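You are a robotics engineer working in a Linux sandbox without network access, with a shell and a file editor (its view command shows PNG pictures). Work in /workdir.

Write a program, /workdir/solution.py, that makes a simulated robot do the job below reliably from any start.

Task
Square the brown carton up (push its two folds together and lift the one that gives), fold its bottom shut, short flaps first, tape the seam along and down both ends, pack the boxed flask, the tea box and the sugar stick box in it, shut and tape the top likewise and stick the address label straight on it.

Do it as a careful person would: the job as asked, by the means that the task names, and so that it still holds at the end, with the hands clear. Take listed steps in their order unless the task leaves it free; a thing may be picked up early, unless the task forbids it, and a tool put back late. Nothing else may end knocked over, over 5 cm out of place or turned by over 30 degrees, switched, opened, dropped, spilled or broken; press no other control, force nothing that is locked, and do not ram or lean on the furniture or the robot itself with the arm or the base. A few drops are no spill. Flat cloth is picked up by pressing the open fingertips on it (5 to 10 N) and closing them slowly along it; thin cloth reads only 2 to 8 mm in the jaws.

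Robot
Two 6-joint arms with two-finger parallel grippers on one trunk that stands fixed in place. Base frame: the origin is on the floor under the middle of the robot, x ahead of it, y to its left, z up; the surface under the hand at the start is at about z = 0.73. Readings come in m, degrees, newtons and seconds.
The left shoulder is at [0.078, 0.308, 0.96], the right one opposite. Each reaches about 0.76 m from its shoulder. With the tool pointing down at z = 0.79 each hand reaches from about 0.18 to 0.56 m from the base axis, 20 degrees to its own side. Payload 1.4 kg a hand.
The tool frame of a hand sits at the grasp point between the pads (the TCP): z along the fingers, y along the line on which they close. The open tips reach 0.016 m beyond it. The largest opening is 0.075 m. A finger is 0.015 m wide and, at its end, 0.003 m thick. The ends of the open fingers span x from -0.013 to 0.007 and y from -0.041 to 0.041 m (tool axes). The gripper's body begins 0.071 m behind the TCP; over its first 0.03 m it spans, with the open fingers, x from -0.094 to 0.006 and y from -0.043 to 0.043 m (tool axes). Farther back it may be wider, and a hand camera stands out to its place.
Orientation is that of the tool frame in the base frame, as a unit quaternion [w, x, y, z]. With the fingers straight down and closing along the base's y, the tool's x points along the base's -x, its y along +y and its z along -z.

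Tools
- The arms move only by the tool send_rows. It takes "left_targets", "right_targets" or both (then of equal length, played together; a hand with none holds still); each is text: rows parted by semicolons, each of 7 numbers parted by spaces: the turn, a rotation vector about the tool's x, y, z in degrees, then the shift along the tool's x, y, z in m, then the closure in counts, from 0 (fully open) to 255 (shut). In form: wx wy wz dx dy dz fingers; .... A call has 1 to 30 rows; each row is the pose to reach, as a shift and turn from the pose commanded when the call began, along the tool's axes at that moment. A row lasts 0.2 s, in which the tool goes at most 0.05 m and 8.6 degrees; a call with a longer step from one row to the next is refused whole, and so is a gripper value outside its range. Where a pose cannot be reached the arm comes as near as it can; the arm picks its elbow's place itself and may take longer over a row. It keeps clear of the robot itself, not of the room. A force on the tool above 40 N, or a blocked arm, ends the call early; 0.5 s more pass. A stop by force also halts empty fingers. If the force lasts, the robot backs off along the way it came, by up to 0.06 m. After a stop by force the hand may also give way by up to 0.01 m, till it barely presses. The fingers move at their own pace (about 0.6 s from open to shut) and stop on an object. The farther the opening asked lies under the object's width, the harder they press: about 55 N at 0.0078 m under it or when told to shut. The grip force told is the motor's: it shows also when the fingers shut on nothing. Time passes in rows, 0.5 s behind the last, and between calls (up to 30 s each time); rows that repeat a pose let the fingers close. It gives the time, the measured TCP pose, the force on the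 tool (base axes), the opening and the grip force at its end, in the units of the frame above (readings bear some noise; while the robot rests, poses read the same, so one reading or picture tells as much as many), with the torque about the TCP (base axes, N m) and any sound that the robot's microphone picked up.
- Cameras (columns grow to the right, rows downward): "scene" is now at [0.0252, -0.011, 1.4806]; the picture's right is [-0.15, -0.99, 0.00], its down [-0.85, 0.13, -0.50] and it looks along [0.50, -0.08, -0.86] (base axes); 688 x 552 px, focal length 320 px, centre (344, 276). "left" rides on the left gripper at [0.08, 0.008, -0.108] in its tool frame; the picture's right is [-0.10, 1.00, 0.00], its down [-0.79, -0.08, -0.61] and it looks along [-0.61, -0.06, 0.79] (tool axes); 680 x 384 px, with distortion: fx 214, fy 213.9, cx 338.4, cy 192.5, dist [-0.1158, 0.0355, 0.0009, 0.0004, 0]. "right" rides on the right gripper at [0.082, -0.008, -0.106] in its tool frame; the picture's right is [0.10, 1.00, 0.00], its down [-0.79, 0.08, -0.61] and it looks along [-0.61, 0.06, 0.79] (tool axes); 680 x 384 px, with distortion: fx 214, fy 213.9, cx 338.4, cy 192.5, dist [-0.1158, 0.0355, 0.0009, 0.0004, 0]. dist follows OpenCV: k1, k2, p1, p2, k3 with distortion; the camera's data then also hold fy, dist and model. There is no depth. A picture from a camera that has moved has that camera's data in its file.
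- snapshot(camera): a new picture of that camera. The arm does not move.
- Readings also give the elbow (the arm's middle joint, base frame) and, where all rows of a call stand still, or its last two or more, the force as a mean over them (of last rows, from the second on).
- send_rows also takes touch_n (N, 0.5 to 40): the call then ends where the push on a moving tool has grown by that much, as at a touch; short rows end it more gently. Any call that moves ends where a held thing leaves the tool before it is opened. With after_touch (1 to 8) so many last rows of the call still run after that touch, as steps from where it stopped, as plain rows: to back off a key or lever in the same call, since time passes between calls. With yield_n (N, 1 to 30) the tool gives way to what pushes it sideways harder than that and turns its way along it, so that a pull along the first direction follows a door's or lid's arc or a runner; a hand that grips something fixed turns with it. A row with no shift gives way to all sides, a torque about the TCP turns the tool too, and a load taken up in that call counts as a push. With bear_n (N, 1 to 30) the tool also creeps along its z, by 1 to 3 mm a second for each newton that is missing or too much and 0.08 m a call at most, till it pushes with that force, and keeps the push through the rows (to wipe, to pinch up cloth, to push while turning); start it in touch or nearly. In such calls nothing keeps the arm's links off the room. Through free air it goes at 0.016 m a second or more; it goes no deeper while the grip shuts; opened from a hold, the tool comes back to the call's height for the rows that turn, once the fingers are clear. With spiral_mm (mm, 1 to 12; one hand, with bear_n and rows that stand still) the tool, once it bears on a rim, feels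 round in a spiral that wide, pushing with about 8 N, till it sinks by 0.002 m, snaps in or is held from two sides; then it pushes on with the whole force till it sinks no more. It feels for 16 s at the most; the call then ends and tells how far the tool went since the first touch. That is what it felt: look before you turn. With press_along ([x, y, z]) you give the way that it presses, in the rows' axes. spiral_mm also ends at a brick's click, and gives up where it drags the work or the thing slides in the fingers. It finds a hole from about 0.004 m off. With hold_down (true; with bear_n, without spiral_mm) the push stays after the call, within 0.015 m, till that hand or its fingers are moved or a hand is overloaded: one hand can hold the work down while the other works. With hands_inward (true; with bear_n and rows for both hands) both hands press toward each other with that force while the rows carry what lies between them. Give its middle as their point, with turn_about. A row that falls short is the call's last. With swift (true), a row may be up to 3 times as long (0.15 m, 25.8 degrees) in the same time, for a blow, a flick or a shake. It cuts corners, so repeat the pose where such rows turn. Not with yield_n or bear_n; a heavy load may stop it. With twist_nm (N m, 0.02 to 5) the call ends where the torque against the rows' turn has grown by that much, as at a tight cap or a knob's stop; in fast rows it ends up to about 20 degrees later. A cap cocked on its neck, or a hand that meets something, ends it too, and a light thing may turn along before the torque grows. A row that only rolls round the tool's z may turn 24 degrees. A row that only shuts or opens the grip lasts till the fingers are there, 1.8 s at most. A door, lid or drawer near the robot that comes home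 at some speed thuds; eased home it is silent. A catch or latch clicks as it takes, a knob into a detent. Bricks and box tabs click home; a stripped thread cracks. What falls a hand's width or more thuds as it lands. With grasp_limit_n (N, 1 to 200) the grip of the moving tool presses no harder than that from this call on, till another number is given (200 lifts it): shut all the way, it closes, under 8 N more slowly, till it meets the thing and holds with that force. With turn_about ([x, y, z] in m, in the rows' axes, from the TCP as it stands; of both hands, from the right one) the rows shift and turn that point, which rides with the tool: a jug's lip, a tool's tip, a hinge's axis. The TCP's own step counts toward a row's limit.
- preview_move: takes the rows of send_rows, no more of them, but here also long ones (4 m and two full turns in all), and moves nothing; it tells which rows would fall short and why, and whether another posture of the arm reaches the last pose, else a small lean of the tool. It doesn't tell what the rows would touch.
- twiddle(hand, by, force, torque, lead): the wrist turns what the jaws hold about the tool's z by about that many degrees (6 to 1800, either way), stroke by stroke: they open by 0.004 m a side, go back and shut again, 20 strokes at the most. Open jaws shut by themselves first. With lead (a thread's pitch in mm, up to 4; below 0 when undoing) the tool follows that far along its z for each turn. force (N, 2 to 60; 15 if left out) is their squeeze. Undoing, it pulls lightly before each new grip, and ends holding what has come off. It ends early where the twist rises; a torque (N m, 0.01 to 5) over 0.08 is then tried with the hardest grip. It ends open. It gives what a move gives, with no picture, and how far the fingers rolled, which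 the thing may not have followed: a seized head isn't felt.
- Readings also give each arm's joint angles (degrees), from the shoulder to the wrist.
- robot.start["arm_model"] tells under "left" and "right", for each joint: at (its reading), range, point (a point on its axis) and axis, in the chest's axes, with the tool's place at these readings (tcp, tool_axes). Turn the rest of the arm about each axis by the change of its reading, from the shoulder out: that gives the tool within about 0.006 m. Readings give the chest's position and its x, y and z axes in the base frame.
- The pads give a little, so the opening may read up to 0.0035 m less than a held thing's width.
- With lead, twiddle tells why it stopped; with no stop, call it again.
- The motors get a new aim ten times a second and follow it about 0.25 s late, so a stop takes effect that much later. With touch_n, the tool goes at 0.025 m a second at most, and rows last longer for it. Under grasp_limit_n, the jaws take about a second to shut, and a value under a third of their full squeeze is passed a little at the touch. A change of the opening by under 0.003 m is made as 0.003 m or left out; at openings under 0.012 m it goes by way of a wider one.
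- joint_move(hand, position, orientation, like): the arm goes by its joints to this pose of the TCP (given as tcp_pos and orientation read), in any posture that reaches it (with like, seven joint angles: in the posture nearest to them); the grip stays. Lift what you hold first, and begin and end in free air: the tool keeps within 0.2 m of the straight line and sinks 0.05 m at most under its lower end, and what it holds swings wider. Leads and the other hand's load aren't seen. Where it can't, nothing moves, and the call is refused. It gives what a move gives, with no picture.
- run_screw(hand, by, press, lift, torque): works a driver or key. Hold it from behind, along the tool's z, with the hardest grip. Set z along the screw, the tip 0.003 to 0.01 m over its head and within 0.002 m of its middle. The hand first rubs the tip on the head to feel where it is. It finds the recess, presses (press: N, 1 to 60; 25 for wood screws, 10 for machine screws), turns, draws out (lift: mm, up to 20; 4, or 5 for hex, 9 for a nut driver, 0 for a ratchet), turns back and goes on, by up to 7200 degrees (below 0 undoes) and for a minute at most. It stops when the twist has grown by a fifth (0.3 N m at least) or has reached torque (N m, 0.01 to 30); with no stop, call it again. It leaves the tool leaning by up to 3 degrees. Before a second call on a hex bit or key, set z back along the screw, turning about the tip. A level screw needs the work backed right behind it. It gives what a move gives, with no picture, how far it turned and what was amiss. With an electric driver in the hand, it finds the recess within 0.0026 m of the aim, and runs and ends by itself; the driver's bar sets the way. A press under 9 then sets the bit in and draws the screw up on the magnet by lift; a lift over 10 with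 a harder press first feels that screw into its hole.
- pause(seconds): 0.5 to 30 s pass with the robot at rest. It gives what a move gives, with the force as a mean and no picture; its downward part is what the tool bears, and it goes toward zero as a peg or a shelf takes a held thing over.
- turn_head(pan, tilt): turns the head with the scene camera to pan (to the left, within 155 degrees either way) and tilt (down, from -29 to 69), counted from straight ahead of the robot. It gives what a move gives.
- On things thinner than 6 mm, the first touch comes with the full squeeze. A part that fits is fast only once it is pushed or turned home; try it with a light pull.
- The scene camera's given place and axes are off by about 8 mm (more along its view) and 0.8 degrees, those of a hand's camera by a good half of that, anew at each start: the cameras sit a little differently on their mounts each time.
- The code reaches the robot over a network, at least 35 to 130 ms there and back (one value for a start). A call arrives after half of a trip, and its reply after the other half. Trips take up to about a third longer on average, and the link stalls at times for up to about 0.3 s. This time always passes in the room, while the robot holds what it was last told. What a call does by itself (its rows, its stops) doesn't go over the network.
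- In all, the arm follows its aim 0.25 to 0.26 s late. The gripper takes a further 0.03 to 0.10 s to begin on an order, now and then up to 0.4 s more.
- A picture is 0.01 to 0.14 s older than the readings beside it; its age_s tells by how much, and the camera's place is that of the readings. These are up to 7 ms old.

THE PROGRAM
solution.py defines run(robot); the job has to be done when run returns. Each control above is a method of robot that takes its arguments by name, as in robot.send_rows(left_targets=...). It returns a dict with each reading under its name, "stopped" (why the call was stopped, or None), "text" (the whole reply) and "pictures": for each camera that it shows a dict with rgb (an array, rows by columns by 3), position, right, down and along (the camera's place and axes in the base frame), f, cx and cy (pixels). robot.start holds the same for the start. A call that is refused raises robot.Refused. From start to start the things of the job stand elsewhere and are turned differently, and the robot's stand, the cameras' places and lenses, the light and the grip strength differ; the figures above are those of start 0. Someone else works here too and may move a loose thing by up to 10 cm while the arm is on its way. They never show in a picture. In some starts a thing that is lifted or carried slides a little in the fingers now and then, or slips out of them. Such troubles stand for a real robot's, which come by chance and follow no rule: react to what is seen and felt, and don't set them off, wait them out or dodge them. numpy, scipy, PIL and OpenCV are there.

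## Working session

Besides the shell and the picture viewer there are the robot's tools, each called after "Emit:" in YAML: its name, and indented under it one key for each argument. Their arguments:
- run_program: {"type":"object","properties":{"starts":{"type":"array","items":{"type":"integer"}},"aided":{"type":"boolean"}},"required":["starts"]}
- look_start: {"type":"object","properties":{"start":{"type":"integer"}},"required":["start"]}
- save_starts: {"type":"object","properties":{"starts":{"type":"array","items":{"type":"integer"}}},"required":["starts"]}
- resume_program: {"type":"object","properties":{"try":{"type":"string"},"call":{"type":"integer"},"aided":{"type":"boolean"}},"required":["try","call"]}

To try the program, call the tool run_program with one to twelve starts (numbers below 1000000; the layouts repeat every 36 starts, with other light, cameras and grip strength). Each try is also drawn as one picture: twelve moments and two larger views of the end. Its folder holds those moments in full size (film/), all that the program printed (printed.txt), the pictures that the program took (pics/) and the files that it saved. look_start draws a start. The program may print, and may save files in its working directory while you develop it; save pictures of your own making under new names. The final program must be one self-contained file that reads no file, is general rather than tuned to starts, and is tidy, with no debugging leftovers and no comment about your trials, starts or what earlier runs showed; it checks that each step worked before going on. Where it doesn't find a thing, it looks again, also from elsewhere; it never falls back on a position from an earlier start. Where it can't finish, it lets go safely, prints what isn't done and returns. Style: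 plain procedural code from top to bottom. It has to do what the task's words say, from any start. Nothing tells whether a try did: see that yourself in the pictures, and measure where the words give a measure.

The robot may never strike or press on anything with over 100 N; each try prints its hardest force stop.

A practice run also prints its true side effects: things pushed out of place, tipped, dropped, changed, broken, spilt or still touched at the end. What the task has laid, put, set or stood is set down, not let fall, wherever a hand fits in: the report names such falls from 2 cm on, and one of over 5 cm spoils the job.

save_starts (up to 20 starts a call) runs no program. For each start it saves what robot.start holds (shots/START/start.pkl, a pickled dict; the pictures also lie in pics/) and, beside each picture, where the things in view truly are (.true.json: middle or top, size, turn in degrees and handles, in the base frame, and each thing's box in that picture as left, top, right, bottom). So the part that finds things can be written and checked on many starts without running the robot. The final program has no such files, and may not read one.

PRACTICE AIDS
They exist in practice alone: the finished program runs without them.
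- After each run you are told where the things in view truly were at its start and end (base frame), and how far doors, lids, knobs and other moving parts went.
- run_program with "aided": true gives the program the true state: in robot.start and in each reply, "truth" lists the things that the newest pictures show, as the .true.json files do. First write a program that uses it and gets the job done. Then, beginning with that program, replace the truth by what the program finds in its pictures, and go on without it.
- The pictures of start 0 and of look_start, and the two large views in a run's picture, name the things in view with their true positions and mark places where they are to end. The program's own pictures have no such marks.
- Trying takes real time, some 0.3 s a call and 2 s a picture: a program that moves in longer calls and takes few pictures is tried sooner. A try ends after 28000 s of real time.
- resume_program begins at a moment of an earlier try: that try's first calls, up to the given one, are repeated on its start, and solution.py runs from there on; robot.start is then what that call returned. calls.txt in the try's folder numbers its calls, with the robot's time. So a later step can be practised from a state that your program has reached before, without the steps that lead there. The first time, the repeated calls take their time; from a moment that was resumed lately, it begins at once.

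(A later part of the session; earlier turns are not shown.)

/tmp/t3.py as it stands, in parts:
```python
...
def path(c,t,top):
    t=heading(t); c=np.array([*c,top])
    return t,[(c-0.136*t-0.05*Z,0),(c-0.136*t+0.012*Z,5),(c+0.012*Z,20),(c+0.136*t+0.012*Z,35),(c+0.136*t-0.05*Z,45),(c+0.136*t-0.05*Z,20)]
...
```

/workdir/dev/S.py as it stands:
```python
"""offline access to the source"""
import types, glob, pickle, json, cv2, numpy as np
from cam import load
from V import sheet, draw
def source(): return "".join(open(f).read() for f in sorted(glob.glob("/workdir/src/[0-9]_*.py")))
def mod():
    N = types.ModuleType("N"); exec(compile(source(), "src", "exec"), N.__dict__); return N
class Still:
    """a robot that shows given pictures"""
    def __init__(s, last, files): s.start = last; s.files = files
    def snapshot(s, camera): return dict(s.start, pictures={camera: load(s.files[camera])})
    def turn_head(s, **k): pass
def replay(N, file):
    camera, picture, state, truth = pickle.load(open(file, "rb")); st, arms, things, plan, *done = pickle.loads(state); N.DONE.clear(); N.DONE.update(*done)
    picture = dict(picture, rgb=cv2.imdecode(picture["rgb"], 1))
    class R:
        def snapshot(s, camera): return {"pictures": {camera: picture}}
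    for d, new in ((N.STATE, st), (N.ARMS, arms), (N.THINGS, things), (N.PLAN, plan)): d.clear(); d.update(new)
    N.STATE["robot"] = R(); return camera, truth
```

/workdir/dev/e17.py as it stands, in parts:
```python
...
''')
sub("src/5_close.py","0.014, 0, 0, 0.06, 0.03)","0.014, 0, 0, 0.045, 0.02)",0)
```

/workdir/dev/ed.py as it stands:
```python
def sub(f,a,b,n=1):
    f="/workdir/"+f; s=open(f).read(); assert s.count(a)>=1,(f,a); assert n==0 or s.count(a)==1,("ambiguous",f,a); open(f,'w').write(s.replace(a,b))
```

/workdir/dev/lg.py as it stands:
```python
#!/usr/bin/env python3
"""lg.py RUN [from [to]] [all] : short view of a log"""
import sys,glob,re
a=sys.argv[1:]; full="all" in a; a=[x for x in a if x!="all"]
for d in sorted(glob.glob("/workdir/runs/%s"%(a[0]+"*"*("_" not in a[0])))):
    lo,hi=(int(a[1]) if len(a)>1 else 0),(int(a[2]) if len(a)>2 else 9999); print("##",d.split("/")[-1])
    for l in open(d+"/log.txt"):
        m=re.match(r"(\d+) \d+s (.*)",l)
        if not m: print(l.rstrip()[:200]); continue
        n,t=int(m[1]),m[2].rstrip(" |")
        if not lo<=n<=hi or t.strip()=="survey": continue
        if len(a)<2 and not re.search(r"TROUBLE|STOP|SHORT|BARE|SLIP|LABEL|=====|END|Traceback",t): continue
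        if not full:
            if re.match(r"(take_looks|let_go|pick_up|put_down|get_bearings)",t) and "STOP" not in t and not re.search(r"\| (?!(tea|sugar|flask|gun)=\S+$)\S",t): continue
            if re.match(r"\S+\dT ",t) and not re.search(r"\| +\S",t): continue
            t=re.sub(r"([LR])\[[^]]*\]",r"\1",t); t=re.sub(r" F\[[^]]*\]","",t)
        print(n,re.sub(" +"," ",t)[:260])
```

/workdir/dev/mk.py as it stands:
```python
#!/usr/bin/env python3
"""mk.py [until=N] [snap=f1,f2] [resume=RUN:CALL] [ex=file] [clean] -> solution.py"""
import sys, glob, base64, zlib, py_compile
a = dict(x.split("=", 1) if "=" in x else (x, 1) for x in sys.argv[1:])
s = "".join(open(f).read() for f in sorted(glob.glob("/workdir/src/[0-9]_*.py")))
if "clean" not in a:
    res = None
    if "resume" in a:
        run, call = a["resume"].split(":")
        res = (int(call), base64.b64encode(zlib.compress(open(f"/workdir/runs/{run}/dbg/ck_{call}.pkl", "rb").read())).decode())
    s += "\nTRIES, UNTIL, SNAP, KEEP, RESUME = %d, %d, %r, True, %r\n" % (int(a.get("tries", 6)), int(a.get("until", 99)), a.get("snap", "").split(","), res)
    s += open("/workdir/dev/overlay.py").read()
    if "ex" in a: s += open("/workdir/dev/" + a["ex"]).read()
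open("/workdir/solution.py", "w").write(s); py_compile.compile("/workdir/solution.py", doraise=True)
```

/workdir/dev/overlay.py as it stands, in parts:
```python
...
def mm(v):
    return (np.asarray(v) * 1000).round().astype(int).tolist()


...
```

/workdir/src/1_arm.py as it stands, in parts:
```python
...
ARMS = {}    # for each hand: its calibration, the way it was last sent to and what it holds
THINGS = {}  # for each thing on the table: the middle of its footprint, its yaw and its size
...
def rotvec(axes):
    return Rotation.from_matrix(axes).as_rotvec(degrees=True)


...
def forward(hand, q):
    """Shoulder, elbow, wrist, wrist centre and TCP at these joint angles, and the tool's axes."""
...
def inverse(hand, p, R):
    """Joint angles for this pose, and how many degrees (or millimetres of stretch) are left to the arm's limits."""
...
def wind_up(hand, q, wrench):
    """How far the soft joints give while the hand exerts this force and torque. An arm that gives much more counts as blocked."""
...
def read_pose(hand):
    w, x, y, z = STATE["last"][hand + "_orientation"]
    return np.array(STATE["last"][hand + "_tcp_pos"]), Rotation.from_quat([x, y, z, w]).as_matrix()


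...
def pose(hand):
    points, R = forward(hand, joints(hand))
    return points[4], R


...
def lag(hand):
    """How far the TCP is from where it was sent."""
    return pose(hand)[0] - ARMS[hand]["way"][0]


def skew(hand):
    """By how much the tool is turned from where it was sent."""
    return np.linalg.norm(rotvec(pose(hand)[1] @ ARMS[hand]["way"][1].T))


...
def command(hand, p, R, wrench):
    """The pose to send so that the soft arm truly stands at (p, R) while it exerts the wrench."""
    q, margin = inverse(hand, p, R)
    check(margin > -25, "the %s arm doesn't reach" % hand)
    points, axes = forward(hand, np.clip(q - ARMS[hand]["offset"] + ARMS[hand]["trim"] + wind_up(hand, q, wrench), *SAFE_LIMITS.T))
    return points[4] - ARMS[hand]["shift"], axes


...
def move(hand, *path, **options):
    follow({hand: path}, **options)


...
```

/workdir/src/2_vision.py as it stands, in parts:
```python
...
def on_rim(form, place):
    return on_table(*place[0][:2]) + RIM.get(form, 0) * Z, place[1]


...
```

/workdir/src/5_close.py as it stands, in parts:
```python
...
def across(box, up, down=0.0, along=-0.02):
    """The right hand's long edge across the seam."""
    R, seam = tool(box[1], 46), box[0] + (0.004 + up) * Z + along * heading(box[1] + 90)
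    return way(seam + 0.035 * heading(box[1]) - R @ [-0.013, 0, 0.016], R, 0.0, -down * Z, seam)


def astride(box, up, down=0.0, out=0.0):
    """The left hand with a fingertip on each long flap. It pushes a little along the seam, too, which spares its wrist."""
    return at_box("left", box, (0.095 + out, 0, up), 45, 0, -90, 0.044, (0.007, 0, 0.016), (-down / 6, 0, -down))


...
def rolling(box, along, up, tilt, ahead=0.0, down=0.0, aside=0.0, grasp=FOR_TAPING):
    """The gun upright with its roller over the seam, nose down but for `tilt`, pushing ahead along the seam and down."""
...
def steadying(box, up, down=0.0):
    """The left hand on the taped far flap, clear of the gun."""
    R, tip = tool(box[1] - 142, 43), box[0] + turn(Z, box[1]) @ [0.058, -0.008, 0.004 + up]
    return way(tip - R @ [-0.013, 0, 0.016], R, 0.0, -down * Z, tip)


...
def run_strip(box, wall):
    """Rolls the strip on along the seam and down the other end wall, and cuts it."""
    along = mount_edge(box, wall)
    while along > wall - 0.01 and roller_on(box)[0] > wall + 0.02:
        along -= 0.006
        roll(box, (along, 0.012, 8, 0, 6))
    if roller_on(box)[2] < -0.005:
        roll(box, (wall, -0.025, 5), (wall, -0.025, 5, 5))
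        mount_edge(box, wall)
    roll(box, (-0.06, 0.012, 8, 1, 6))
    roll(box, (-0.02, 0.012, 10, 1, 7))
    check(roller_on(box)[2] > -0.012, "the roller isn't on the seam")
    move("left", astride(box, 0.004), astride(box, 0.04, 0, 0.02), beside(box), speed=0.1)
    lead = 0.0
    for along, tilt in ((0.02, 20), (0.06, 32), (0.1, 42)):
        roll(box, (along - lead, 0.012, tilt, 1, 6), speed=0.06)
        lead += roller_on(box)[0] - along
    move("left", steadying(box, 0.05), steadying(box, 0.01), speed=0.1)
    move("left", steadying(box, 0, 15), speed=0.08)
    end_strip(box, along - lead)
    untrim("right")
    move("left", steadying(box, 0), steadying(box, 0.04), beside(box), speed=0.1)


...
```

```bash
cd /workdir; python3 dev/lg.py 109_start12 425 434 all | cut -c1-330; python3 dev/lg.py 109_start16 392 399 all| cut -c1-330;  python3 dev/lg.py 109_start3 420 440 all | grep run_strip | cut -c1-330; grep -n "^43[01]" runs/109_start12/calls.txt | cut -c1-600; cat dev/overlay.py
```

```text
## 109_start12
425 run_strip:1777 |L e[-5,-2,-7] r1 F[-3,0,14] o44.5 |R[501,-149,1038] e[-7,1,-11] r4 F[3,-1,2] o22.0 ro[0,-2,1] | gun=[515,-164,993,-45,88] rip
426 run_strip:1779 |L[461,33,907] e[1,-1,-2] r1 F[2,-2,0] o0.0 |R e[-7,2,-11] r4 F[1,-1,1] o22.0
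427 run_strip:1782 |R[435,-114,1038] e[-8,2,-7] r4 F[4,0,3] o22.0 ro[40,2,3] | gun=[457,-132,997,-31,89] rip
428 run_strip:1782 |R[384,-88,1029] e[-5,1,-5] r3 F[2,0,1] o22.0 ro[54,3,4] | gun=[414,-110,994,-29,89] rip
429 run_strip:1782 |R[316,-54,1014] e[-5,2,-3] r2 F[1,-1,2] o22.0 ro[98,4,5] | gun=[351,-77,987,-28,89] rip
430 run_strip:1784 |L[520,-83,856] e[2,-2,5] r0 F[5,-3,0] o0.0 |R e[-5,2,-3] r2 F[0,0,2] o22.0
431 run_strip:1785 |L[526,-89,856] e[0,0,0] r0 F[0,1,0] o0.0 |R e[-4,2,-3] r2 F[0,-1,0] o22.0 | STOP stopped in row 8 (left hand): the arm was blocked (hand on something outside); the commanded pose is now the measured one
433 let_go:1080 |L[514,-42,905] e[-2,3,-10] r3 F[3,-2,0] o15.0 |R e[-4,2,-3] r2 F[0,-1,0] o22.0
## 109_start16
392 run_strip:1779 |L[463,19,905] e[-1,0,-3] r0 F[0,-1,0] o0.0 |R e[-7,3,-9] r3 F[0,-1,2] o21.9
393 run_strip:1782 |R[423,-126,1038] e[-6,3,-6] r3 F[3,0,3] o21.9 ro[35,1,4] | gun=[444,-149,997,-35,90] rip
394 run_strip:1782 |R[371,-92,1029] e[-5,2,-3] r3 F[2,-1,2] o21.9 ro[58,2,6] | gun=[398,-118,994,-34,90] rip
395 run_strip:1782 |R[311,-51,1014] e[-4,3,-2] r2 F[0,0,4] o21.9 ro[98,4,6] | gun=[343,-80,987,-33,90] rip
396 run_strip:1784 |L[509,-102,856] e[1,0,6] r0 F[1,-1,1] o0.0 |R e[-4,4,-2] r2 F[0,0,2] o21.9
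397 run_strip:1785 |L[510,-102,849] e[1,-1,8] r1 F[-1,1,14] o0.0 |R e[-4,4,-2] r2 F[0,0,2] o21.9
398 end_strip:1796 |L e[2,-1,9] r1 F[-1,1,14] o0.0 |R[293,-42,1009] e[-3,3,0] r2 F[0,-2,-1] o21.9 ro[108,3,7] | gun=[326,-72,983,-33,90]
399 end_strip:1796 |L e[2,-1,9] r1 F[-1,1,15] o0.0 |R[272,-43,975] e[-14,-2,-34] r7 F[0,-1,-2] o21.9 ro[132,-25,-31] | gun=[304,-74,947,-38,84]
420 run_strip:1772 |L e[-6,-1,-7] r2 F[-3,1,13] o43.6 |R[570,-213,1031] e[-9,4,-16] r5 F[-8,2,-3] o21.8 ro[-85,1,-3] | gun=[584,-224,991,-43,89]
421 run_strip:1772 |L e[-6,-1,-7] r2 F[-1,1,13] o43.6 |R[575,-217,1031] e[-9,4,-16] r5 F[-4,1,-2] o21.8 ro[-91,1,-3] | gun=[589,-229,991,-41,89]
422 run_strip:1772 |L e[-6,-1,-7] r2 F[-2,1,13] o43.6 |R[580,-220,1030] e[-9,5,-16] r5 F[-8,1,-1] o21.8 ro[-97,2,-3] | gun=[593,-232,991,-41,89]
423 run_strip:1772 |L e[-6,-1,-7] r2 F[-3,1,12] o43.6 |R[584,-224,1031] e[-9,5,-16] r5 F[-3,1,-1] o21.8 ro[-103,0,-3] | gun=[598,-235,991,-41,89] rip
424 run_strip:1772 |L e[-6,-1,-7] r2 F[-2,0,12] o43.6 |R[589,-228,1031] e[-9,4,-16] r5 F[-2,1,-1] o21.8 ro[-109,0,-3] | gun=[603,-239,991,-41,89]
425 run_strip:1772 |L e[-6,-1,-7] r2 F[-1,0,12] o43.6 |R[595,-231,1031] e[-8,4,-16] r5 F[-2,1,-1] o21.8 ro[-115,0,-3] | gun=[608,-242,991,-42,89] rip
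426 run_strip:1772 |L e[-6,-1,-7] r2 F[-2,0,13] o43.6 |R[599,-234,1031] e[-9,4,-16] r5 F[-3,2,-2] o21.8 ro[-121,0,-3] | gun=[613,-245,991,-41,90]
427 run_strip:1776 |L e[-6,-1,-7] r2 F[-1,0,13] o43.6 |R[527,-188,1032] e[-10,2,-15] r5 F[4,-2,2] o21.8 ro[-36,-2,-2] | gun=[541,-203,991,-40,90] rip,rip
428 run_strip:1777 |L e[-6,-1,-7] r1 F[-1,1,12] o43.6 |R[489,-161,1032] e[-10,3,-14] r5 F[5,-1,2] o21.8 ro[4,-1,-2] | gun=[505,-177,993,-37,90] rip
429 run_strip:1779 |L[471,23,904] e[1,0,-4] r0 F[-1,-2,0] o0.0 |R e[-10,3,-15] r5 F[2,-2,2] o21.8
430 run_strip:1782 |R[428,-119,1033] e[-10,3,-11] r4 F[2,0,2] o21.8 ro[44,1,-1] | gun=[449,-139,996,-33,90] rip
431 run_strip:1782 |R[385,-90,1023] e[-6,1,-9] r3 F[3,-1,3] o21.8 ro[50,3,0] | gun=[412,-115,994,-32,90] rip
432 run_strip:1782 |R[319,-48,1010] e[-5,0,-6] r2 F[1,0,0] o21.8 ro[96,4,2] | gun=[351,-75,986,-31,91] rip
433 run_strip:1784 |L[519,-97,857] e[4,2,6] r1 F[4,-4,1] o0.0 |R e[-5,0,-6] r2 F[2,1,2] o21.8
434 run_strip:1785 |L[516,-97,846] e[1,2,5] r0 F[-1,0,13] o0.0 |R e[-5,0,-6] r2 F[1,0,2] o21.8
430:430 814.9 s send_rows
431:431 817.6 s send_rows


# ================================================================ debug overlay
import sys, os, pickle, time, traceback, base64, zlib
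DBG = {"calls": 0, "truth": {}, "told": {}, "ang": "", "n": 0}
LOGF = open("log.txt", "w")
os.makedirs("dbg", exist_ok=True)
NAMES = {"boxed flask": "flask", "tea box": "tea", "sugar stick box": "sugar", "red tape gun": "gun", "label feeder": "feeder", "address label": "label",
         "brown carton": "C", "brown carton inside": "in"}


def log(*words):
    LOGF.write(("%d %.0fs " % (DBG["calls"], STATE["last"]["time_s"] if "last" in STATE else 0)) + " ".join(str(w) for w in words).replace(", ", ",") + "\n")
    LOGF.flush()


def mm(v):
    return (np.asarray(v) * 1000).round().astype(int).tolist()


class Spy:
    def __init__(s, robot):
        s.robot, s.start, s.Refused = robot, robot.start, robot.Refused
        s.note(robot.start)

    def note(s, r):
        for t in r.get("truth", []) or []:
            DBG["truth"][NAMES.get(t["name"], t["name"].replace("brown carton ", ""))] = dict(t, call=DBG["calls"])

    def __getattr__(s, name):
        def call(**k):
            DBG["calls"] += 1
            r = getattr(s.robot, name)(**k)
            s.note(r)
            for key in r:
                if "out of reach" in key:
                    log("SHORT", where(), key[:5], r[key][:110])
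            if r.get("heard"):
                DBG["heard"] = DBG.get("heard", "") + " " + str(r["heard"])
            if name == "snapshot":
                DBG["pic"] = r["pictures"][k["camera"]]
                if KEEP:
                    cv2.imwrite("dbg/%03d_%s_%s.jpg" % (DBG["calls"], k["camera"], DBG.get("tag") or where().split(":")[0]), np.asarray(DBG["pic"]["rgb"])[:, :, ::-1], [1, 92])
            return r
        return call


def where():
    f = sys._getframe(1)
    while f.f_code.co_name in ("move", "both", "travel", "rest", "roll", "follow", "call", "look", "logged", "snap", "survey", "find_carton", "find", "check", "accept_carton", "glance", "__getattr__") and f.f_back:
        f = f.f_back
    return "%s:%d" % (f.f_code.co_name, f.f_lineno)


def changes():
    s, T = "", DBG["truth"]
    for n, t in T.items():
        if "now" in t or t["call"] != DBG["calls"] or (n == "C" and "in" in T and T["in"]["call"] == DBG["calls"] and STATE["form"] in RIM):
            continue
        v = np.r_[np.array(t.get("centre", t.get("top"))) * 1000, t.get("yaw", 0), t.get("tilt", 0)]
        if n == "in" and STATE["form"] not in RIM:
            continue
        if n in DBG["told"] and np.abs(v - DBG["told"][n]).max() > 3.5:
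            s += " %s=%s" % (n, v.round().astype(int).tolist())
        if n not in DBG["told"] or np.abs(v - DBG["told"][n]).max() > 3.5:
            DBG["told"][n] = v
    for n, t in sorted(T.items()):
        if "now" in t and n not in ("back wall", "right wall") and t["call"] == DBG["calls"]:
            k = ("k" if "back" in n else n[0]) + n.split()[1][0]
            if abs(t["now"] - DBG["told"].get(k, 0)) > 2.5:
                DBG["told"][k] = t["now"]
                s += " %s=%d" % (k, t["now"])
    return s


def snap(camera="scene", tag=None):
    DBG["tag"] = tag
    STATE["robot"].snapshot(camera=camera)
    DBG["tag"] = None


_follow = follow


def follow(paths, **k):
    at, trouble = where(), None
    if sys._getframe(2).f_code.co_name == "travel":
        at += "T"
    try:
        _follow(paths, **k)
    except Trouble as e:
        trouble = e
    s = at
    for h in HANDS:
        if h in paths or ARMS[h]["way"][3].any():
            s += " |%s%s e%s r%.0f F%s o%.1f" % (h[0].upper(), mm(pose(h)[0]) if h in paths else "", mm(lag(h)), skew(h), np.round(STATE["last"][h + "_wrist_force"]).astype(int).tolist(), 1000 * opening(h))
    if "right" in paths and sys._getframe(2).f_code.co_name == "roll":
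        s += " ro%s" % mm(roller_on(sys._getframe(2).f_locals["box"]))
    log(s, "|" + changes(), DBG.pop("heard", ""), "STOP %s" % trouble if trouble else "")
    if trouble or at.split(":")[0] in SNAP:
        snap("scene", at.replace(":", "_"))
    if trouble:
        raise trouble


_look = look


def look(camera="scene"):
    state = pickle.dumps(({k: dict(v, pictures=None) if k == "last" else v for k, v in STATE.items() if k != "robot"}, ARMS, THINGS, PLAN, DONE))
    view = _look(camera)
    picture = dict(DBG["pic"], rgb=cv2.imencode(".png", np.asarray(DBG["pic"]["rgb"]))[1])
    pickle.dump((camera, picture, state, {n: t for n, t in DBG["truth"].items() if t["call"] == DBG["calls"]}), open("dbg/look_%03d.pkl" % DBG["calls"], "wb"))
    return view


_find = find


def find(name, view):
    seen = _find(name, view)
    t, s = DBG["truth"].get(name), ""
    if seen:
        s = "%s %.0f" % (mm(THINGS[name][0][:2]), THINGS[name][1])
        if name == "gun" and (STATE["attitude"][0] or t and t["tilt"] > 8):
            s += " %s/%s" % (STATE["attitude"], t and (t["tilt"], t["centre"][2]))
    if seen and t and t["call"] == DBG["calls"]:
        s += " err %s %.0f" % (mm(THINGS[name][0][:2] - t["centre"][:2]), wrap(THINGS[name][1] - t["yaw"] - 90 * (name in ("feeder", "leaflet")), 180))
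    old = DBG.get("f" + name)
    DBG["f" + name] = THINGS.get(name) if seen else None
    if not seen or old is None or apart(old, THINGS[name]) > 0.008 or sys._getframe(1).f_code.co_name == "pick_up":
        DBG["finds"] = DBG.get("finds", "") + " [%s %.2f %s]" % (name, seen, s)
    if sys._getframe(1).f_code.co_name not in ("survey", "<listcomp>"):
        log("  find", DBG.pop("finds", ""))
    return seen


_survey = survey


def survey(*needed):
    try:
        return _survey(*needed)
    finally:
        log("  survey", DBG.pop("finds", ""), changes())


_accept_carton, _match_carton, _bare_length, _find_label = accept_carton, match_carton, bare_length, find_label


def match_carton(view, form, folds, wide):
    found = _match_carton(view, form, folds, wide)
    if wide:
        DBG["wide"] = DBG.get("wide", "") + " %s:%.2f" % (form, found[0])
    return found


def accept_carton(match, form, x):
    try:
        return _accept_carton(match, form, x)
    finally:
        t, s = DBG["truth"].get("in"), ""
        if t and t["call"] == DBG["calls"] and form in RIM:
            s = "err %s %.0f" % (mm(x[:2] - t["top"][:2]), wrap(x[2] - t["yaw"] - 90, 180))
        log("  carton", where(), form, "%.2f" % match, mm(x[:2]), "%.0f" % x[2], "sh%.0f" % x[3], s, DBG.pop("wide", ""), changes())


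def bare_length(*a):
    length = _bare_length(*a)
    log("  BARE", mm(length))
    return length


def find_label(*a):
    label, match = _find_label(*a)
    t = DBG["truth"].get("label")
    log("  LABEL %.2f" % match, mm(label[0][:2]), "%.0f" % label[1], "true %s %.0f" % (mm(t["centre"]), t["yaw"]) if t else "")
    return label, match


_note_slip = note_slip


def note_slip():
    try:
        _note_slip()
    finally:
        (p, R), t, s = pose("right"), DBG["truth"].get("gun"), ""
        for _, spot, grip in (FOR_TAPING, ARMS["right"]["grasp"]):
            s += " err%s tilt %.1f" % (mm(p + R @ grip.T @ (0.029 * Z - spot) - (t["centre"] if t else 0)), np.degrees(np.arccos((R @ grip.T)[2, 2])))
        log("  SLIP", mm(spot - HANDLE), "%.1f" % rotvec(grip @ FOR_TAPING[2].T)[1], s, "true", t and t["tilt"])


_make_plan = make_plan


def make_plan(*a):
    STATE["scores"], t = {}, time.time()
    zones = _make_plan(*a)
    log("  plan", *["%s=%s%d(%.1f)" % (n, mm(p[0][:2]), p[1], STATE["scores"][n]) for n, p in PLAN.items() if n in STATE["scores"] and DBG.get("p" + n) is not p and not DBG.update({"p" + n: p})], "%.1fs" % (time.time() - t))
    return zones


_calibrate_arm = calibrate_arm


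def calibrate_arm(hand, *a):
    try:
        _calibrate_arm(hand, *a)
    finally:
        log("  calib", hand, ARMS[hand]["offset"].round(1).tolist(), mm(ARMS[hand]["shift"]), mm(STATE["mount"][hand]))


_check = check


def check(worked, complaint):
    if not worked:
        log("TROUBLE", where(), complaint)
        snap("scene", "trouble")
    _check(worked, complaint)


class Done(Exception):
    pass


def checkpoint(name, extra=None):
    state = {k: v for k, v in STATE.items() if k not in ("robot", "last")}
    pickle.dump((state, ARMS, THINGS, PLAN, DONE), open("dbg/ck_%d.pkl" % DBG["calls"], "wb"))
    log("=====", name, "real %.0fs" % (time.time() - T0))


def logged(number, name, step):
    def logged():
        if number > UNTIL:
            raise Done()
        checkpoint("%d %s" % (number, name), number)
        step()
    return logged


ATTEMPTS = TRIES
STEPS = [(name, logged(number, name, step), done) for number, (name, step, done) in enumerate(STEPS)]
_run, _begin, T0 = run, begin, time.time()


def begin(robot):
    _begin(robot)
    if RESUME:
        state, arms, things, plan, done = pickle.loads(zlib.decompress(base64.b64decode(RESUME[1])))
        DBG["calls"] = RESUME[0]
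        THINGS.clear()
        STATE.update(state), [ARMS[h].update(arms[h]) for h in HANDS], THINGS.update(things), PLAN.update(plan)
        DONE.update(done)


def run(robot):
    try:
        if "experiment" in globals():
            robot = Spy(robot)
            begin(robot)
            experiment(robot)
        else:
            _run(Spy(robot))
    except Done:
        pass
    except Exception:
        log("Traceback", [(f.name, f.lineno) for f in traceback.extract_tb(sys.exc_info()[2])], repr(sys.exc_info()[1]))
        print(traceback.format_exc()[-100:])
    log("END real %.0fs" % (time.time() - T0))
```

```bash
cd /workdir; for s in 1 3 6 12 14 15 16 17 18 20; do echo "# $s"; grep -E "run_strip:178[45]" runs/109_start$s/log.txt | sed -E 's/\|R.*(STOP|\|)/ \1/' | cut -c1-90 | awk '{printf "%s %s %s %s %s %s| ", $1,$4,$5,$6,$7,$9; if (NR%2==0) print ""}' | head -4; done; cd dev; cat > /tmp/w.py <<'E'
import sys; sys.path.insert(0,'/workdir/dev')
from S import *
N=mod(); import glob
f=sorted(glob.glob("/workdir/runs/109_start12/dbg/look_40*.pkl"))[-1]; replay(N,f)
box=N.on_rim("upright",N.THINGS["carton"]); print(box)
for name,h,w in (("steady","left",N.steadying(box,0,15)),("astride","left",N.astride(box,0.004,15)),("across","right",N.across(box,0,13)),("roll","right",N.rolling(box,N.WALL,-0.06,45,-6)),("roll0","right",N.rolling(box,-N.WALL,-0.06,0,6)),("roll1","right",N.rolling(box,0,0.012,8,1,7))):
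    q=N.inverse(h,*w[:2])[0]; g=N.wind_up(h,q,w[3]); p,R=N.command(h,w[0],w[1],w[3]); pts,ax=N.forward(h,q-N.ARMS[h]["offset"])
    print(name,q.round(),g.round(1),np.linalg.norm(N.rotvec(R@ax.T)).round(1),((p+N.ARMS[h]["shift"]-pts[4])*1000).round())
E
python3 /tmp/w.py
```

```text
# 1
212 |L[490,-70,938] e[-1,-1,5] r0 F[1,0,1] || 213 |L[495,-73,931] e[4,-4,8] r2 F[0,0,14] || 
414 |L[547,-51,854] e[0,-1,4] r0 F[6,-3,0] || 415 |L[554,-57,856] e[0,0,0] r0 F[-1,1,0] STOP| 
475 |L[550,-49,855] e[0,0,4] r0 F[-4,3,-1] || 476 |L[551,-48,846] e[2,0,6] r1 F[0,0,14] || 
# 3
236 |L[505,-80,936] e[2,-1,4] r1 F[-4,2,1] || 237 |L[503,-79,930] e[1,0,8] r1 F[3,-1,15] || 
433 |L[519,-97,857] e[4,2,6] r1 F[4,-4,1] || 434 |L[516,-97,846] e[1,2,5] r0 F[-1,0,13] || 
# 6
219 |L[489,-74,940] e[2,-1,8] r1 F[3,-2,3] || 220 |L[491,-73,930] e[4,0,8] r1 F[-1,0,13] || 
438 |L[515,-98,857] e[4,1,7] r1 F[-3,3,1] || 439 |L[514,-96,846] e[3,4,5] r1 F[-4,3,13] || 
# 12
235 |L[491,-76,938] e[0,-2,6] r0 F[-2,2,1] || 236 |L[498,-77,931] e[6,-3,9] r2 F[4,-1,15] || 
430 |L[520,-83,856] e[2,-2,5] r0 F[5,-3,0] || 431 |L[526,-89,856] e[0,0,0] r0 F[0,1,0] STOP| 
490 |L[519,-81,855] e[0,0,5] r0 F[0,0,0] || 491 |L[524,-87,854] e[0,0,0] r0 F[2,-1,1] STOP| 
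550 |L[519,-82,856] e[0,-1,5] r0 F[2,-1,2] || 551 |L[526,-88,856] e[0,0,0] r0 F[0,0,0] STOP| 
# 14
239 |L[500,-76,939] e[1,-1,7] r1 F[-3,1,0] || 240 |L[508,-83,941] e[0,0,0] r0 F[0,0,0] STOP| 
306 |L[511,-97,940] e[4,-3,8] r2 F[8,-6,3] || 307 |L[509,-97,933] e[3,-3,11] r2 F[2,-2,15] || 
504 |L[531,-57,855] e[1,0,5] r0 F[0,1,1] || 505 |L[539,-68,859] e[0,0,0] r0 F[3,-3,1] STOP| 
565 |L[531,-57,855] e[0,0,5] r0 F[0,-1,2] || 566 |L[540,-64,858] e[0,0,0] r0 F[2,-1,0] STOP| 
# 15
231 |L[487,-75,940] e[1,-4,7] r1 F[-1,0,2] || 232 |L[496,-82,944] e[0,0,0] r0 F[0,0,0] STOP| 
291 |L[490,-79,941] e[2,-3,8] r1 F[3,-2,3] || 292 |L[496,-85,944] e[0,0,0] r0 F[1,0,0] STOP| 
351 |L[490,-78,940] e[2,-3,8] r1 F[2,0,2] || 352 |L[495,-78,935] e[7,-2,12] r3 F[2,-2,14] || 
572 |L[503,-73,857] e[1,-1,6] r1 F[0,0,2] || 573 |L[510,-80,859] e[0,0,0] r0 F[0,0,-1] STOP| 
# 16
190 |L[493,-77,940] e[1,-2,7] r1 F[4,-2,3] || 191 |L[498,-82,932] e[6,-6,10] r3 F[-2,1,14] || 
396 |L[509,-102,856] e[1,0,6] r0 F[1,-1,1] || 397 |L[510,-102,849] e[1,-1,8] r1 F[-1,1,14] || 
# 17
207 |L[507,-73,938] e[3,0,5] r1 F[7,-4,2] || 208 |L[509,-75,930] e[5,-3,8] r2 F[-2,2,13] || 
401 |L[524,-97,855] e[2,2,5] r0 F[1,0,1] || 402 |L[524,-96,846] e[3,2,6] r1 F[-3,1,13] || 
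# 18
212 |L[496,-76,940] e[1,-4,7] r1 F[7,-4,3] || 213 |L[498,-74,932] e[3,-2,10] r2 F[1,-1,14] || 
410 |L[521,-94,855] e[3,2,5] r1 F[1,-1,2] || 411 |L[527,-102,857] e[0,0,0] r0 F[0,0,0] STOP| 
469 |L[524,-94,856] e[3,2,6] r1 F[6,-3,2] || 470 |L[530,-104,859] e[0,0,0] r0 F[1,0,0] STOP| 
529 |L[521,-93,855] e[2,2,5] r1 F[2,-1,1] || 530 |L[529,-101,858] e[0,0,0] r0 F[-1,0,0] STOP| 
# 20
222 |L[525,-51,941] e[6,-4,8] r2 F[3,-1,3] || 223 |L[525,-54,934] e[6,-7,11] r3 F[-2,0,15] || 
452 |L[519,-96,858] e[5,0,8] r1 F[6,-4,1] || 453 |L[519,-99,851] e[5,-3,11] r2 F[3,-2,15] || 
(array([ 0.48880517, -0.14868917,  0.835     ]), np.float64(62.66987691181596))
steady [ 33.  56.  64.  24.  58. -35.] [0.  5.4 3.4 9.1 4.8 0. ] 18.5 [-48.  47. -86.]
astride [ 54.  35.  97.   6. 109.  20.] [-0.4  5.2  3.3  8.5 -1.9  0. ] 17.1 [-41.  52. -76.]
across [ 12.  32. 104.  13.  57. -42.] [ 0.   4.1  2.8  6.1  3.4 -0. ] 13.4 [-47. -20. -56.]
roll [ 65. -10. 171. -60. 103. -43.] [-1.4 -0.8 -0.9 -4.3  6.9 -8.4] 11.9 [ 25. -17.  32.]
roll0 [ -6.  42.  74.   9.  26. -34.] [ 1.4 -0.8  0.5  7.5 -7.8  7.6] 16.9 [-41.  31.   3.]
roll1 [  5.   3. 115.  -3.  37. -29.] [ 0.2  0.9  1.   3.6 -0.   0.7] 6.1 [-11.   1. -24.]
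```

```bash
cd /workdir; for s in 3 6 17; do python3 dev/lg.py 109_start$s 200 262 all | grep -E "end_strip" | sed -E 's/\|R\[[^]]*\]//' | cut -c1-200 | awk 'NR>2' | head -14; done; grep -n "end_strip:\|carton " runs/109_start3/log.txt | awk 'NR<60' | grep carton | tail -4
```

```text
240 end_strip:1797 |L e[2,1,8] r1 F[1,0,14] o0.0  e[5,-8,4] r3 F[-4,6,-3] o21.8 ro[121,-1,-32] | in=[470,-148,911,-31,0] gun=[292,-46,1023,-34,89] rip
241 end_strip:1801 |L e[2,1,8] r1 F[1,0,14] o0.0  e[5,-9,-1] r3 F[-3,0,-6] o21.8 ro[120,-2,-30]
242 end_strip:1801 |L e[2,1,8] r1 F[0,0,14] o0.0  e[4,-9,-2] r3 F[-3,1,-7] o21.8 ro[120,-2,-25] | gun=[292,-45,1028,-35,89]
243 end_strip:1801 |L e[2,1,8] r1 F[0,-1,14] o0.0  e[5,-9,-3] r3 F[-4,2,-6] o21.8 ro[120,-1,-20] | gun=[293,-44,1034,-35,88] rip
244 end_strip:1801 |L e[2,1,8] r1 F[0,0,16] o0.0  e[5,-9,-2] r3 F[-4,2,-6] o21.8 ro[120,0,-13] | gun=[293,-44,1041,-35,89]
245 end_strip:1805 |L e[2,1,8] r1 F[0,1,14] o0.0  e[5,-9,1] r3 F[-4,2,-2] o21.8 ro[121,1,-63] | gun=[294,-43,992,-35,89] rip
246 end_strip:1806 |L e[2,1,8] r1 F[0,0,14] o0.0  e[5,-2,9] r4 F[-4,3,-6] o21.8 ro[118,16,-56] | in=[478,-151,911,-30,0] gun=[339,-63,1015,-31,90] snap
247 end_strip:1807 |L e[2,1,8] r1 F[0,0,14] o0.0  e[-1,-1,2] r1 F[0,1,-8] o21.8 ro[159,1,-28] | gun=[308,-60,1044,-34,89]
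248 end_strip:1808 |L e[2,1,8] r1 F[-1,1,15] o0.0  e[-1,-1,2] r1 F[-1,0,-6] o21.8 ro[159,2,43] | gun=[329,-74,1116,-34,89]
223 end_strip:1797 |L e[4,0,8] r1 F[0,1,14] o0.0  e[6,-10,3] r4 F[-6,3,-2] o22.0 ro[117,3,-31] | gun=[284,-41,1023,-31,89] rip
224 end_strip:1801 |L e[4,0,8] r1 F[0,0,15] o0.0  e[7,-9,-1] r4 F[-4,3,-6] o22.0 ro[117,2,-28]
225 end_strip:1801 |L e[4,0,8] r1 F[0,-1,14] o0.0  e[7,-9,1] r4 F[-2,2,-6] o22.0 ro[117,1,-21] | gun=[283,-43,1033,-31,89] rip
226 end_strip:1801 |L e[4,0,8] r1 F[-1,0,15] o0.0  e[7,-9,-1] r4 F[-2,2,-5] o22.0 ro[117,0,-17] | gun=[283,-44,1037,-31,89]
227 end_strip:1805 |L e[4,0,8] r1 F[0,0,14] o0.0  e[6,-10,1] r4 F[-2,3,-2] o22.0 ro[118,-1,-62] | gun=[283,-44,993,-31,89] rip
228 end_strip:1806 |L e[4,0,8] r1 F[-2,0,14] o0.0  e[8,-6,8] r5 F[-7,1,-6] o22.0 ro[111,13,-56] | C=[432,-225,866,-27,90] gun=[333,-64,1016,-29,90] snap
229 end_strip:1807 |L e[4,0,8] r1 F[0,0,15] o0.0  e[-2,0,0] r1 F[1,0,-5] o22.0 ro[160,4,-30] | gun=[297,-56,1043,-30,89]
230 end_strip:1808 |L e[4,0,8] r1 F[-1,-1,14] o0.0  e[-4,0,1] r1 F[-1,0,-8] o22.0 ro[160,1,41] | gun=[316,-71,1116,-31,89]
211 end_strip:1796 |L e[4,-3,8] r2 F[0,0,14] o0.0  e[-13,0,-34] r8 F[1,1,-2] o21.8 ro[147,-24,-31] | gun=[286,-53,1028,-35,82]
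212 end_strip:1797 |L e[4,-3,8] r2 F[0,1,15] o0.0  e[6,-5,5] r3 F[-4,3,-3] o21.8 ro[122,6,-30] | gun=[302,-37,1021,-31,89] C=[433,-219,866,-28,90] rip
213 end_strip:1801 |L e[4,-3,8] r2 F[0,-1,14] o0.0  e[7,-5,2] r3 F[-4,4,-9] o21.8 ro[121,2,-27] | gun=[300,-41,1024,-31,89]
214 end_strip:1801 |L e[4,-3,8] r2 F[1,0,15] o0.0  e[6,-6,1] r3 F[-2,3,-7] o21.8 ro[121,0,-23] | gun=[299,-42,1029,-31,89]
215 end_strip:1801 |L e[4,-3,8] r2 F[0,0,14] o0.0  e[6,-6,0] r3 F[-3,2,-7] o21.8 ro[121,-1,-17] | gun=[299,-43,1034,-31,89] rip
216 end_strip:1805 |L e[4,-3,8] r2 F[1,0,14] o0.0  e[5,-7,3] r3 F[-4,2,-2] o21.8 ro[122,-2,-62] | gun=[299,-44,990,-31,89] rip
217 end_strip:1806 |L e[5,-3,8] r2 F[0,0,14] o0.0  e[7,-3,15] r4 F[-6,-1,-5] o21.8 ro[116,15,-51] | gun=[346,-61,1016,-27,91] C=[443,-227,866,-27,90] snap
218 end_strip:1807 |L e[5,-3,8] r2 F[0,0,13] o0.0  e[0,1,1] r1 F[1,-2,-7] o21.8 ro[160,1,-28] | gun=[314,-56,1040,-31,89] ft=0
219 end_strip:1808 |L e[5,-3,8] r2 F[1,0,15] o0.0  e[-2,-1,2] r1 F[-1,0,-8] o21.8 ro[160,-1,43] | gun=[333,-70,1112,-31,89]
480:454 848s   carton missing_tape:1828 upright 0.84 [480,-168] 57 sh-2   
501:475 876s   carton prepare:2180 upright 0.85 [481,-169] 57 sh-0   
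504:477 876s   carton slide_to:1219 upright 0.84 [481,-168] 57 sh-2   
526:500 932s   carton stick_label:2045 upright 0.72 [481,-169] 57 sh-0   upright:0.72 
```

```bash
cd /workdir; cat > /tmp/e.py <<'E'
import sys; sys.path.insert(0,'/workdir/dev')
from ed import sub
sub("src/5_close.py","""    move("left", steadying(box, 0, 15), speed=0.08)
""","""    move("left", steadying(box, 0, 10), speed=0.08)
    move("left", steadying(box, max(lag("left")[2] - 0.004, 0), 15), speed=0.08)
""")
sub("dev/overlay.py","""            s += " |%s%s e%s r%.0f F%s o%.1f" % (h[0].upper(), mm(pose(h)[0]) if h in paths else "", mm(lag(h)), skew(h),""","""            dev = np.linalg.norm(rotvec(read_pose(h)[1] @ ARMS[h]["aim"][1].T))
            s += " |%s%s e%s r%.0f%s F%s o%.1f" % (h[0].upper(), mm(pose(h)[0]) if h in paths else "", mm(lag(h)), skew(h), " D%.1f" % dev if dev > 17 else "",""")
E
python3 /tmp/e.py; python3 dev/lg.py 109_start18 | grep -v "=====\|SLIP\|BARE" | cut -c1-200;  python3 dev/lg.py 109_start20 | grep -v "=====" | cut -c1-200; python3 dev/lg.py 109_start3 | grep -v "=====" | cut -c1-200;  python3 dev/lg.py 109_start6 | grep -v "=====" | cut -c1-200
```

```text
## 109_start18
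411 run_strip:1785 |L e[0,0,0] r0 o0.0 |R e[-4,1,0] r2 o21.8 | STOP stopped in row 8 (left hand): the arm was blocked (hand on something outside); the commanded pose is now the measured one
470 run_strip:1785 |L e[0,0,0] r0 o0.0 |R e[-4,2,0] r2 o21.8 | STOP stopped in row 8 (left hand): the arm was blocked (hand on something outside); the commanded pose is now the measured one
530 run_strip:1785 |L e[0,0,0] r0 o0.0 |R e[-5,0,-1] r2 o21.8 | STOP stopped in row 8 (left hand): the arm was blocked (hand on something outside); the commanded pose is now the measured one
589 run_strip:1785 |L e[0,0,0] r0 o0.0 |R e[-4,0,-2] r1 o21.8 | STOP stopped in row 8 (left hand): the arm was blocked (hand on something outside); the commanded pose is now the measured one
648 run_strip:1785 |L e[0,0,0] r0 o0.0 |R e[-3,1,-1] r1 o21.8 | STOP stopped in row 8 (left hand): the arm was blocked (hand on something outside); the commanded pose is now the measured one
661 END real 1613s
## 109_start20
201  SLIP [-1,0,0] -3.1 err[7,-1,-4] tilt 89.5 err[8,2,-5] tilt 92.6 true 91
245  BARE 0
247  BARE 0
254 TROUBLE pick_up:1026 the sugar was moved
427  SLIP [0,0,-3] -2.5 err[4,1,-3] tilt 89.7 err[3,1,-3] tilt 92.1 true 91
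475  BARE 0
477  BARE 2
498  LABEL 0.96 [661,111] -0 true [663,110,805] -90
521  LABEL 0.91 [499,-127] -35 true [503,-128,835] -124
521 END real 1205s
## 109_start3
48 TROUBLE pick_up:1026 the flask was moved
212  SLIP [1,0,6] -2.3 err[1,-4,-8] tilt 89.8 err[5,2,-7] tilt 92.1 true 91
259  BARE 0
261  BARE 0
408  SLIP [0,0,0] 0.4 err[0,-1,-9] tilt 89.7 err[0,-2,-9] tilt 89.3 true 90
455  BARE 0
457  BARE 0
478  LABEL 0.95 [584,97] -8 true [587,97,805] -98
501  LABEL 0.93 [507,-129] -34 true [512,-131,835] -123
501 END real 1233s
## 109_start6
194  SLIP [-1,0,-1] -1.7 err[1,-2,-4] tilt 89.4 err[1,-1,-6] tilt 91.1 true 91
241  BARE 0
243  BARE 0
278 TROUBLE pick_up:1026 the sugar was moved
413  SLIP [-2,0,-1] -1.8 err[-2,0,-4] tilt 89.7 err[-1,1,-6] tilt 91.4 true 91
460  BARE 0
462  BARE 4
483  LABEL 0.93 [685,99] 6 true [692,100,805] -84
509  LABEL 0.90 [495,-126] -33 true [502,-128,835] -124
509 END real 1180s
```

View /workdir/runs/109_start20/film.png

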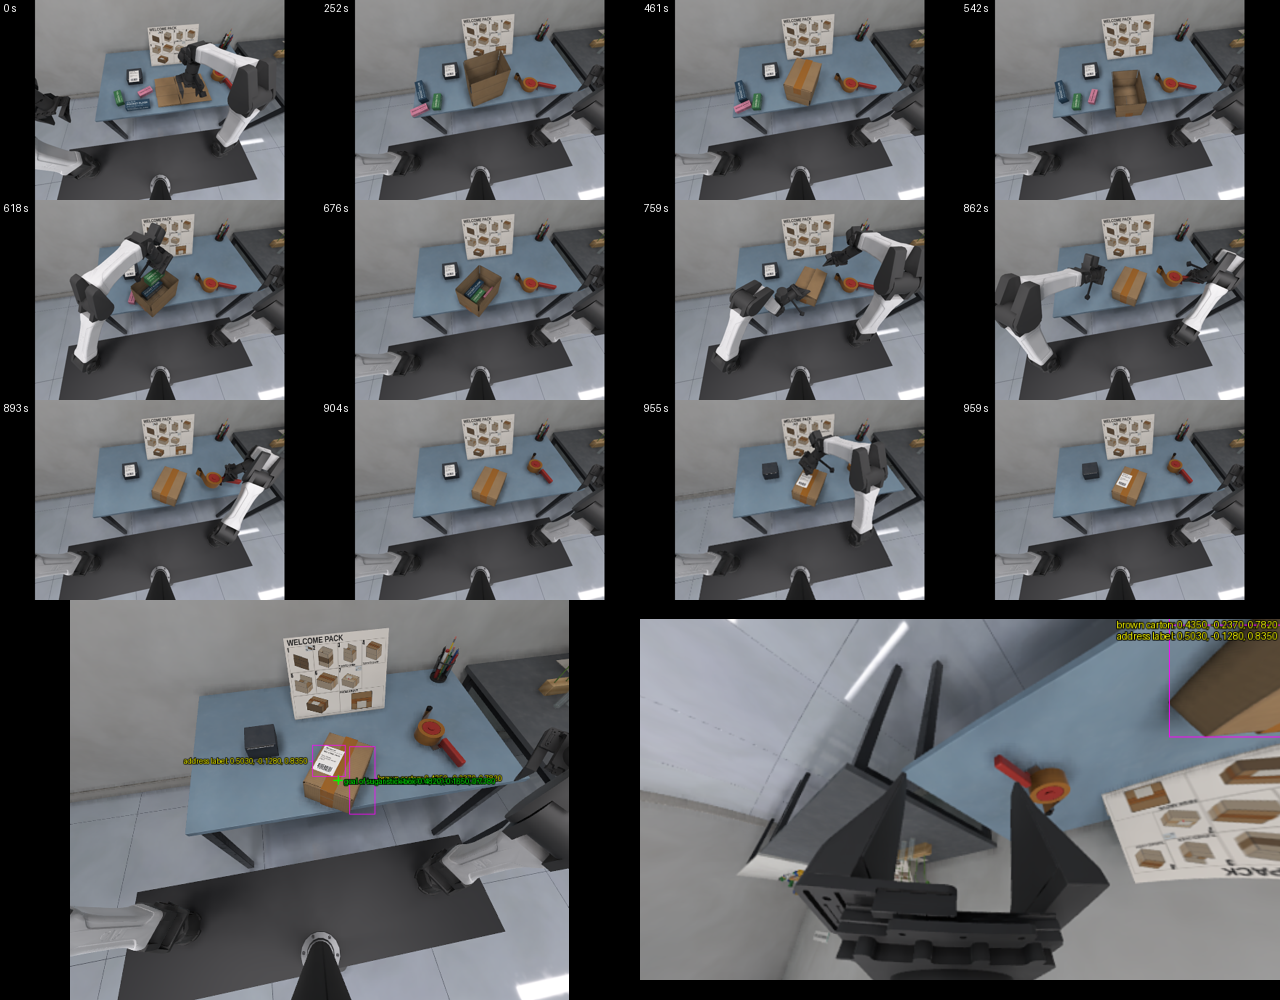

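```bash
cd /workdir; ls v | head -50; python3 dev/mk.py tries=5
```

```text
a.png
b.png
c.png
h0.png
h19.png
h27.png
h3.png
h9.png
out.png
starts0.png
starts1.png
starts2.png
top0.png
top1.png
```

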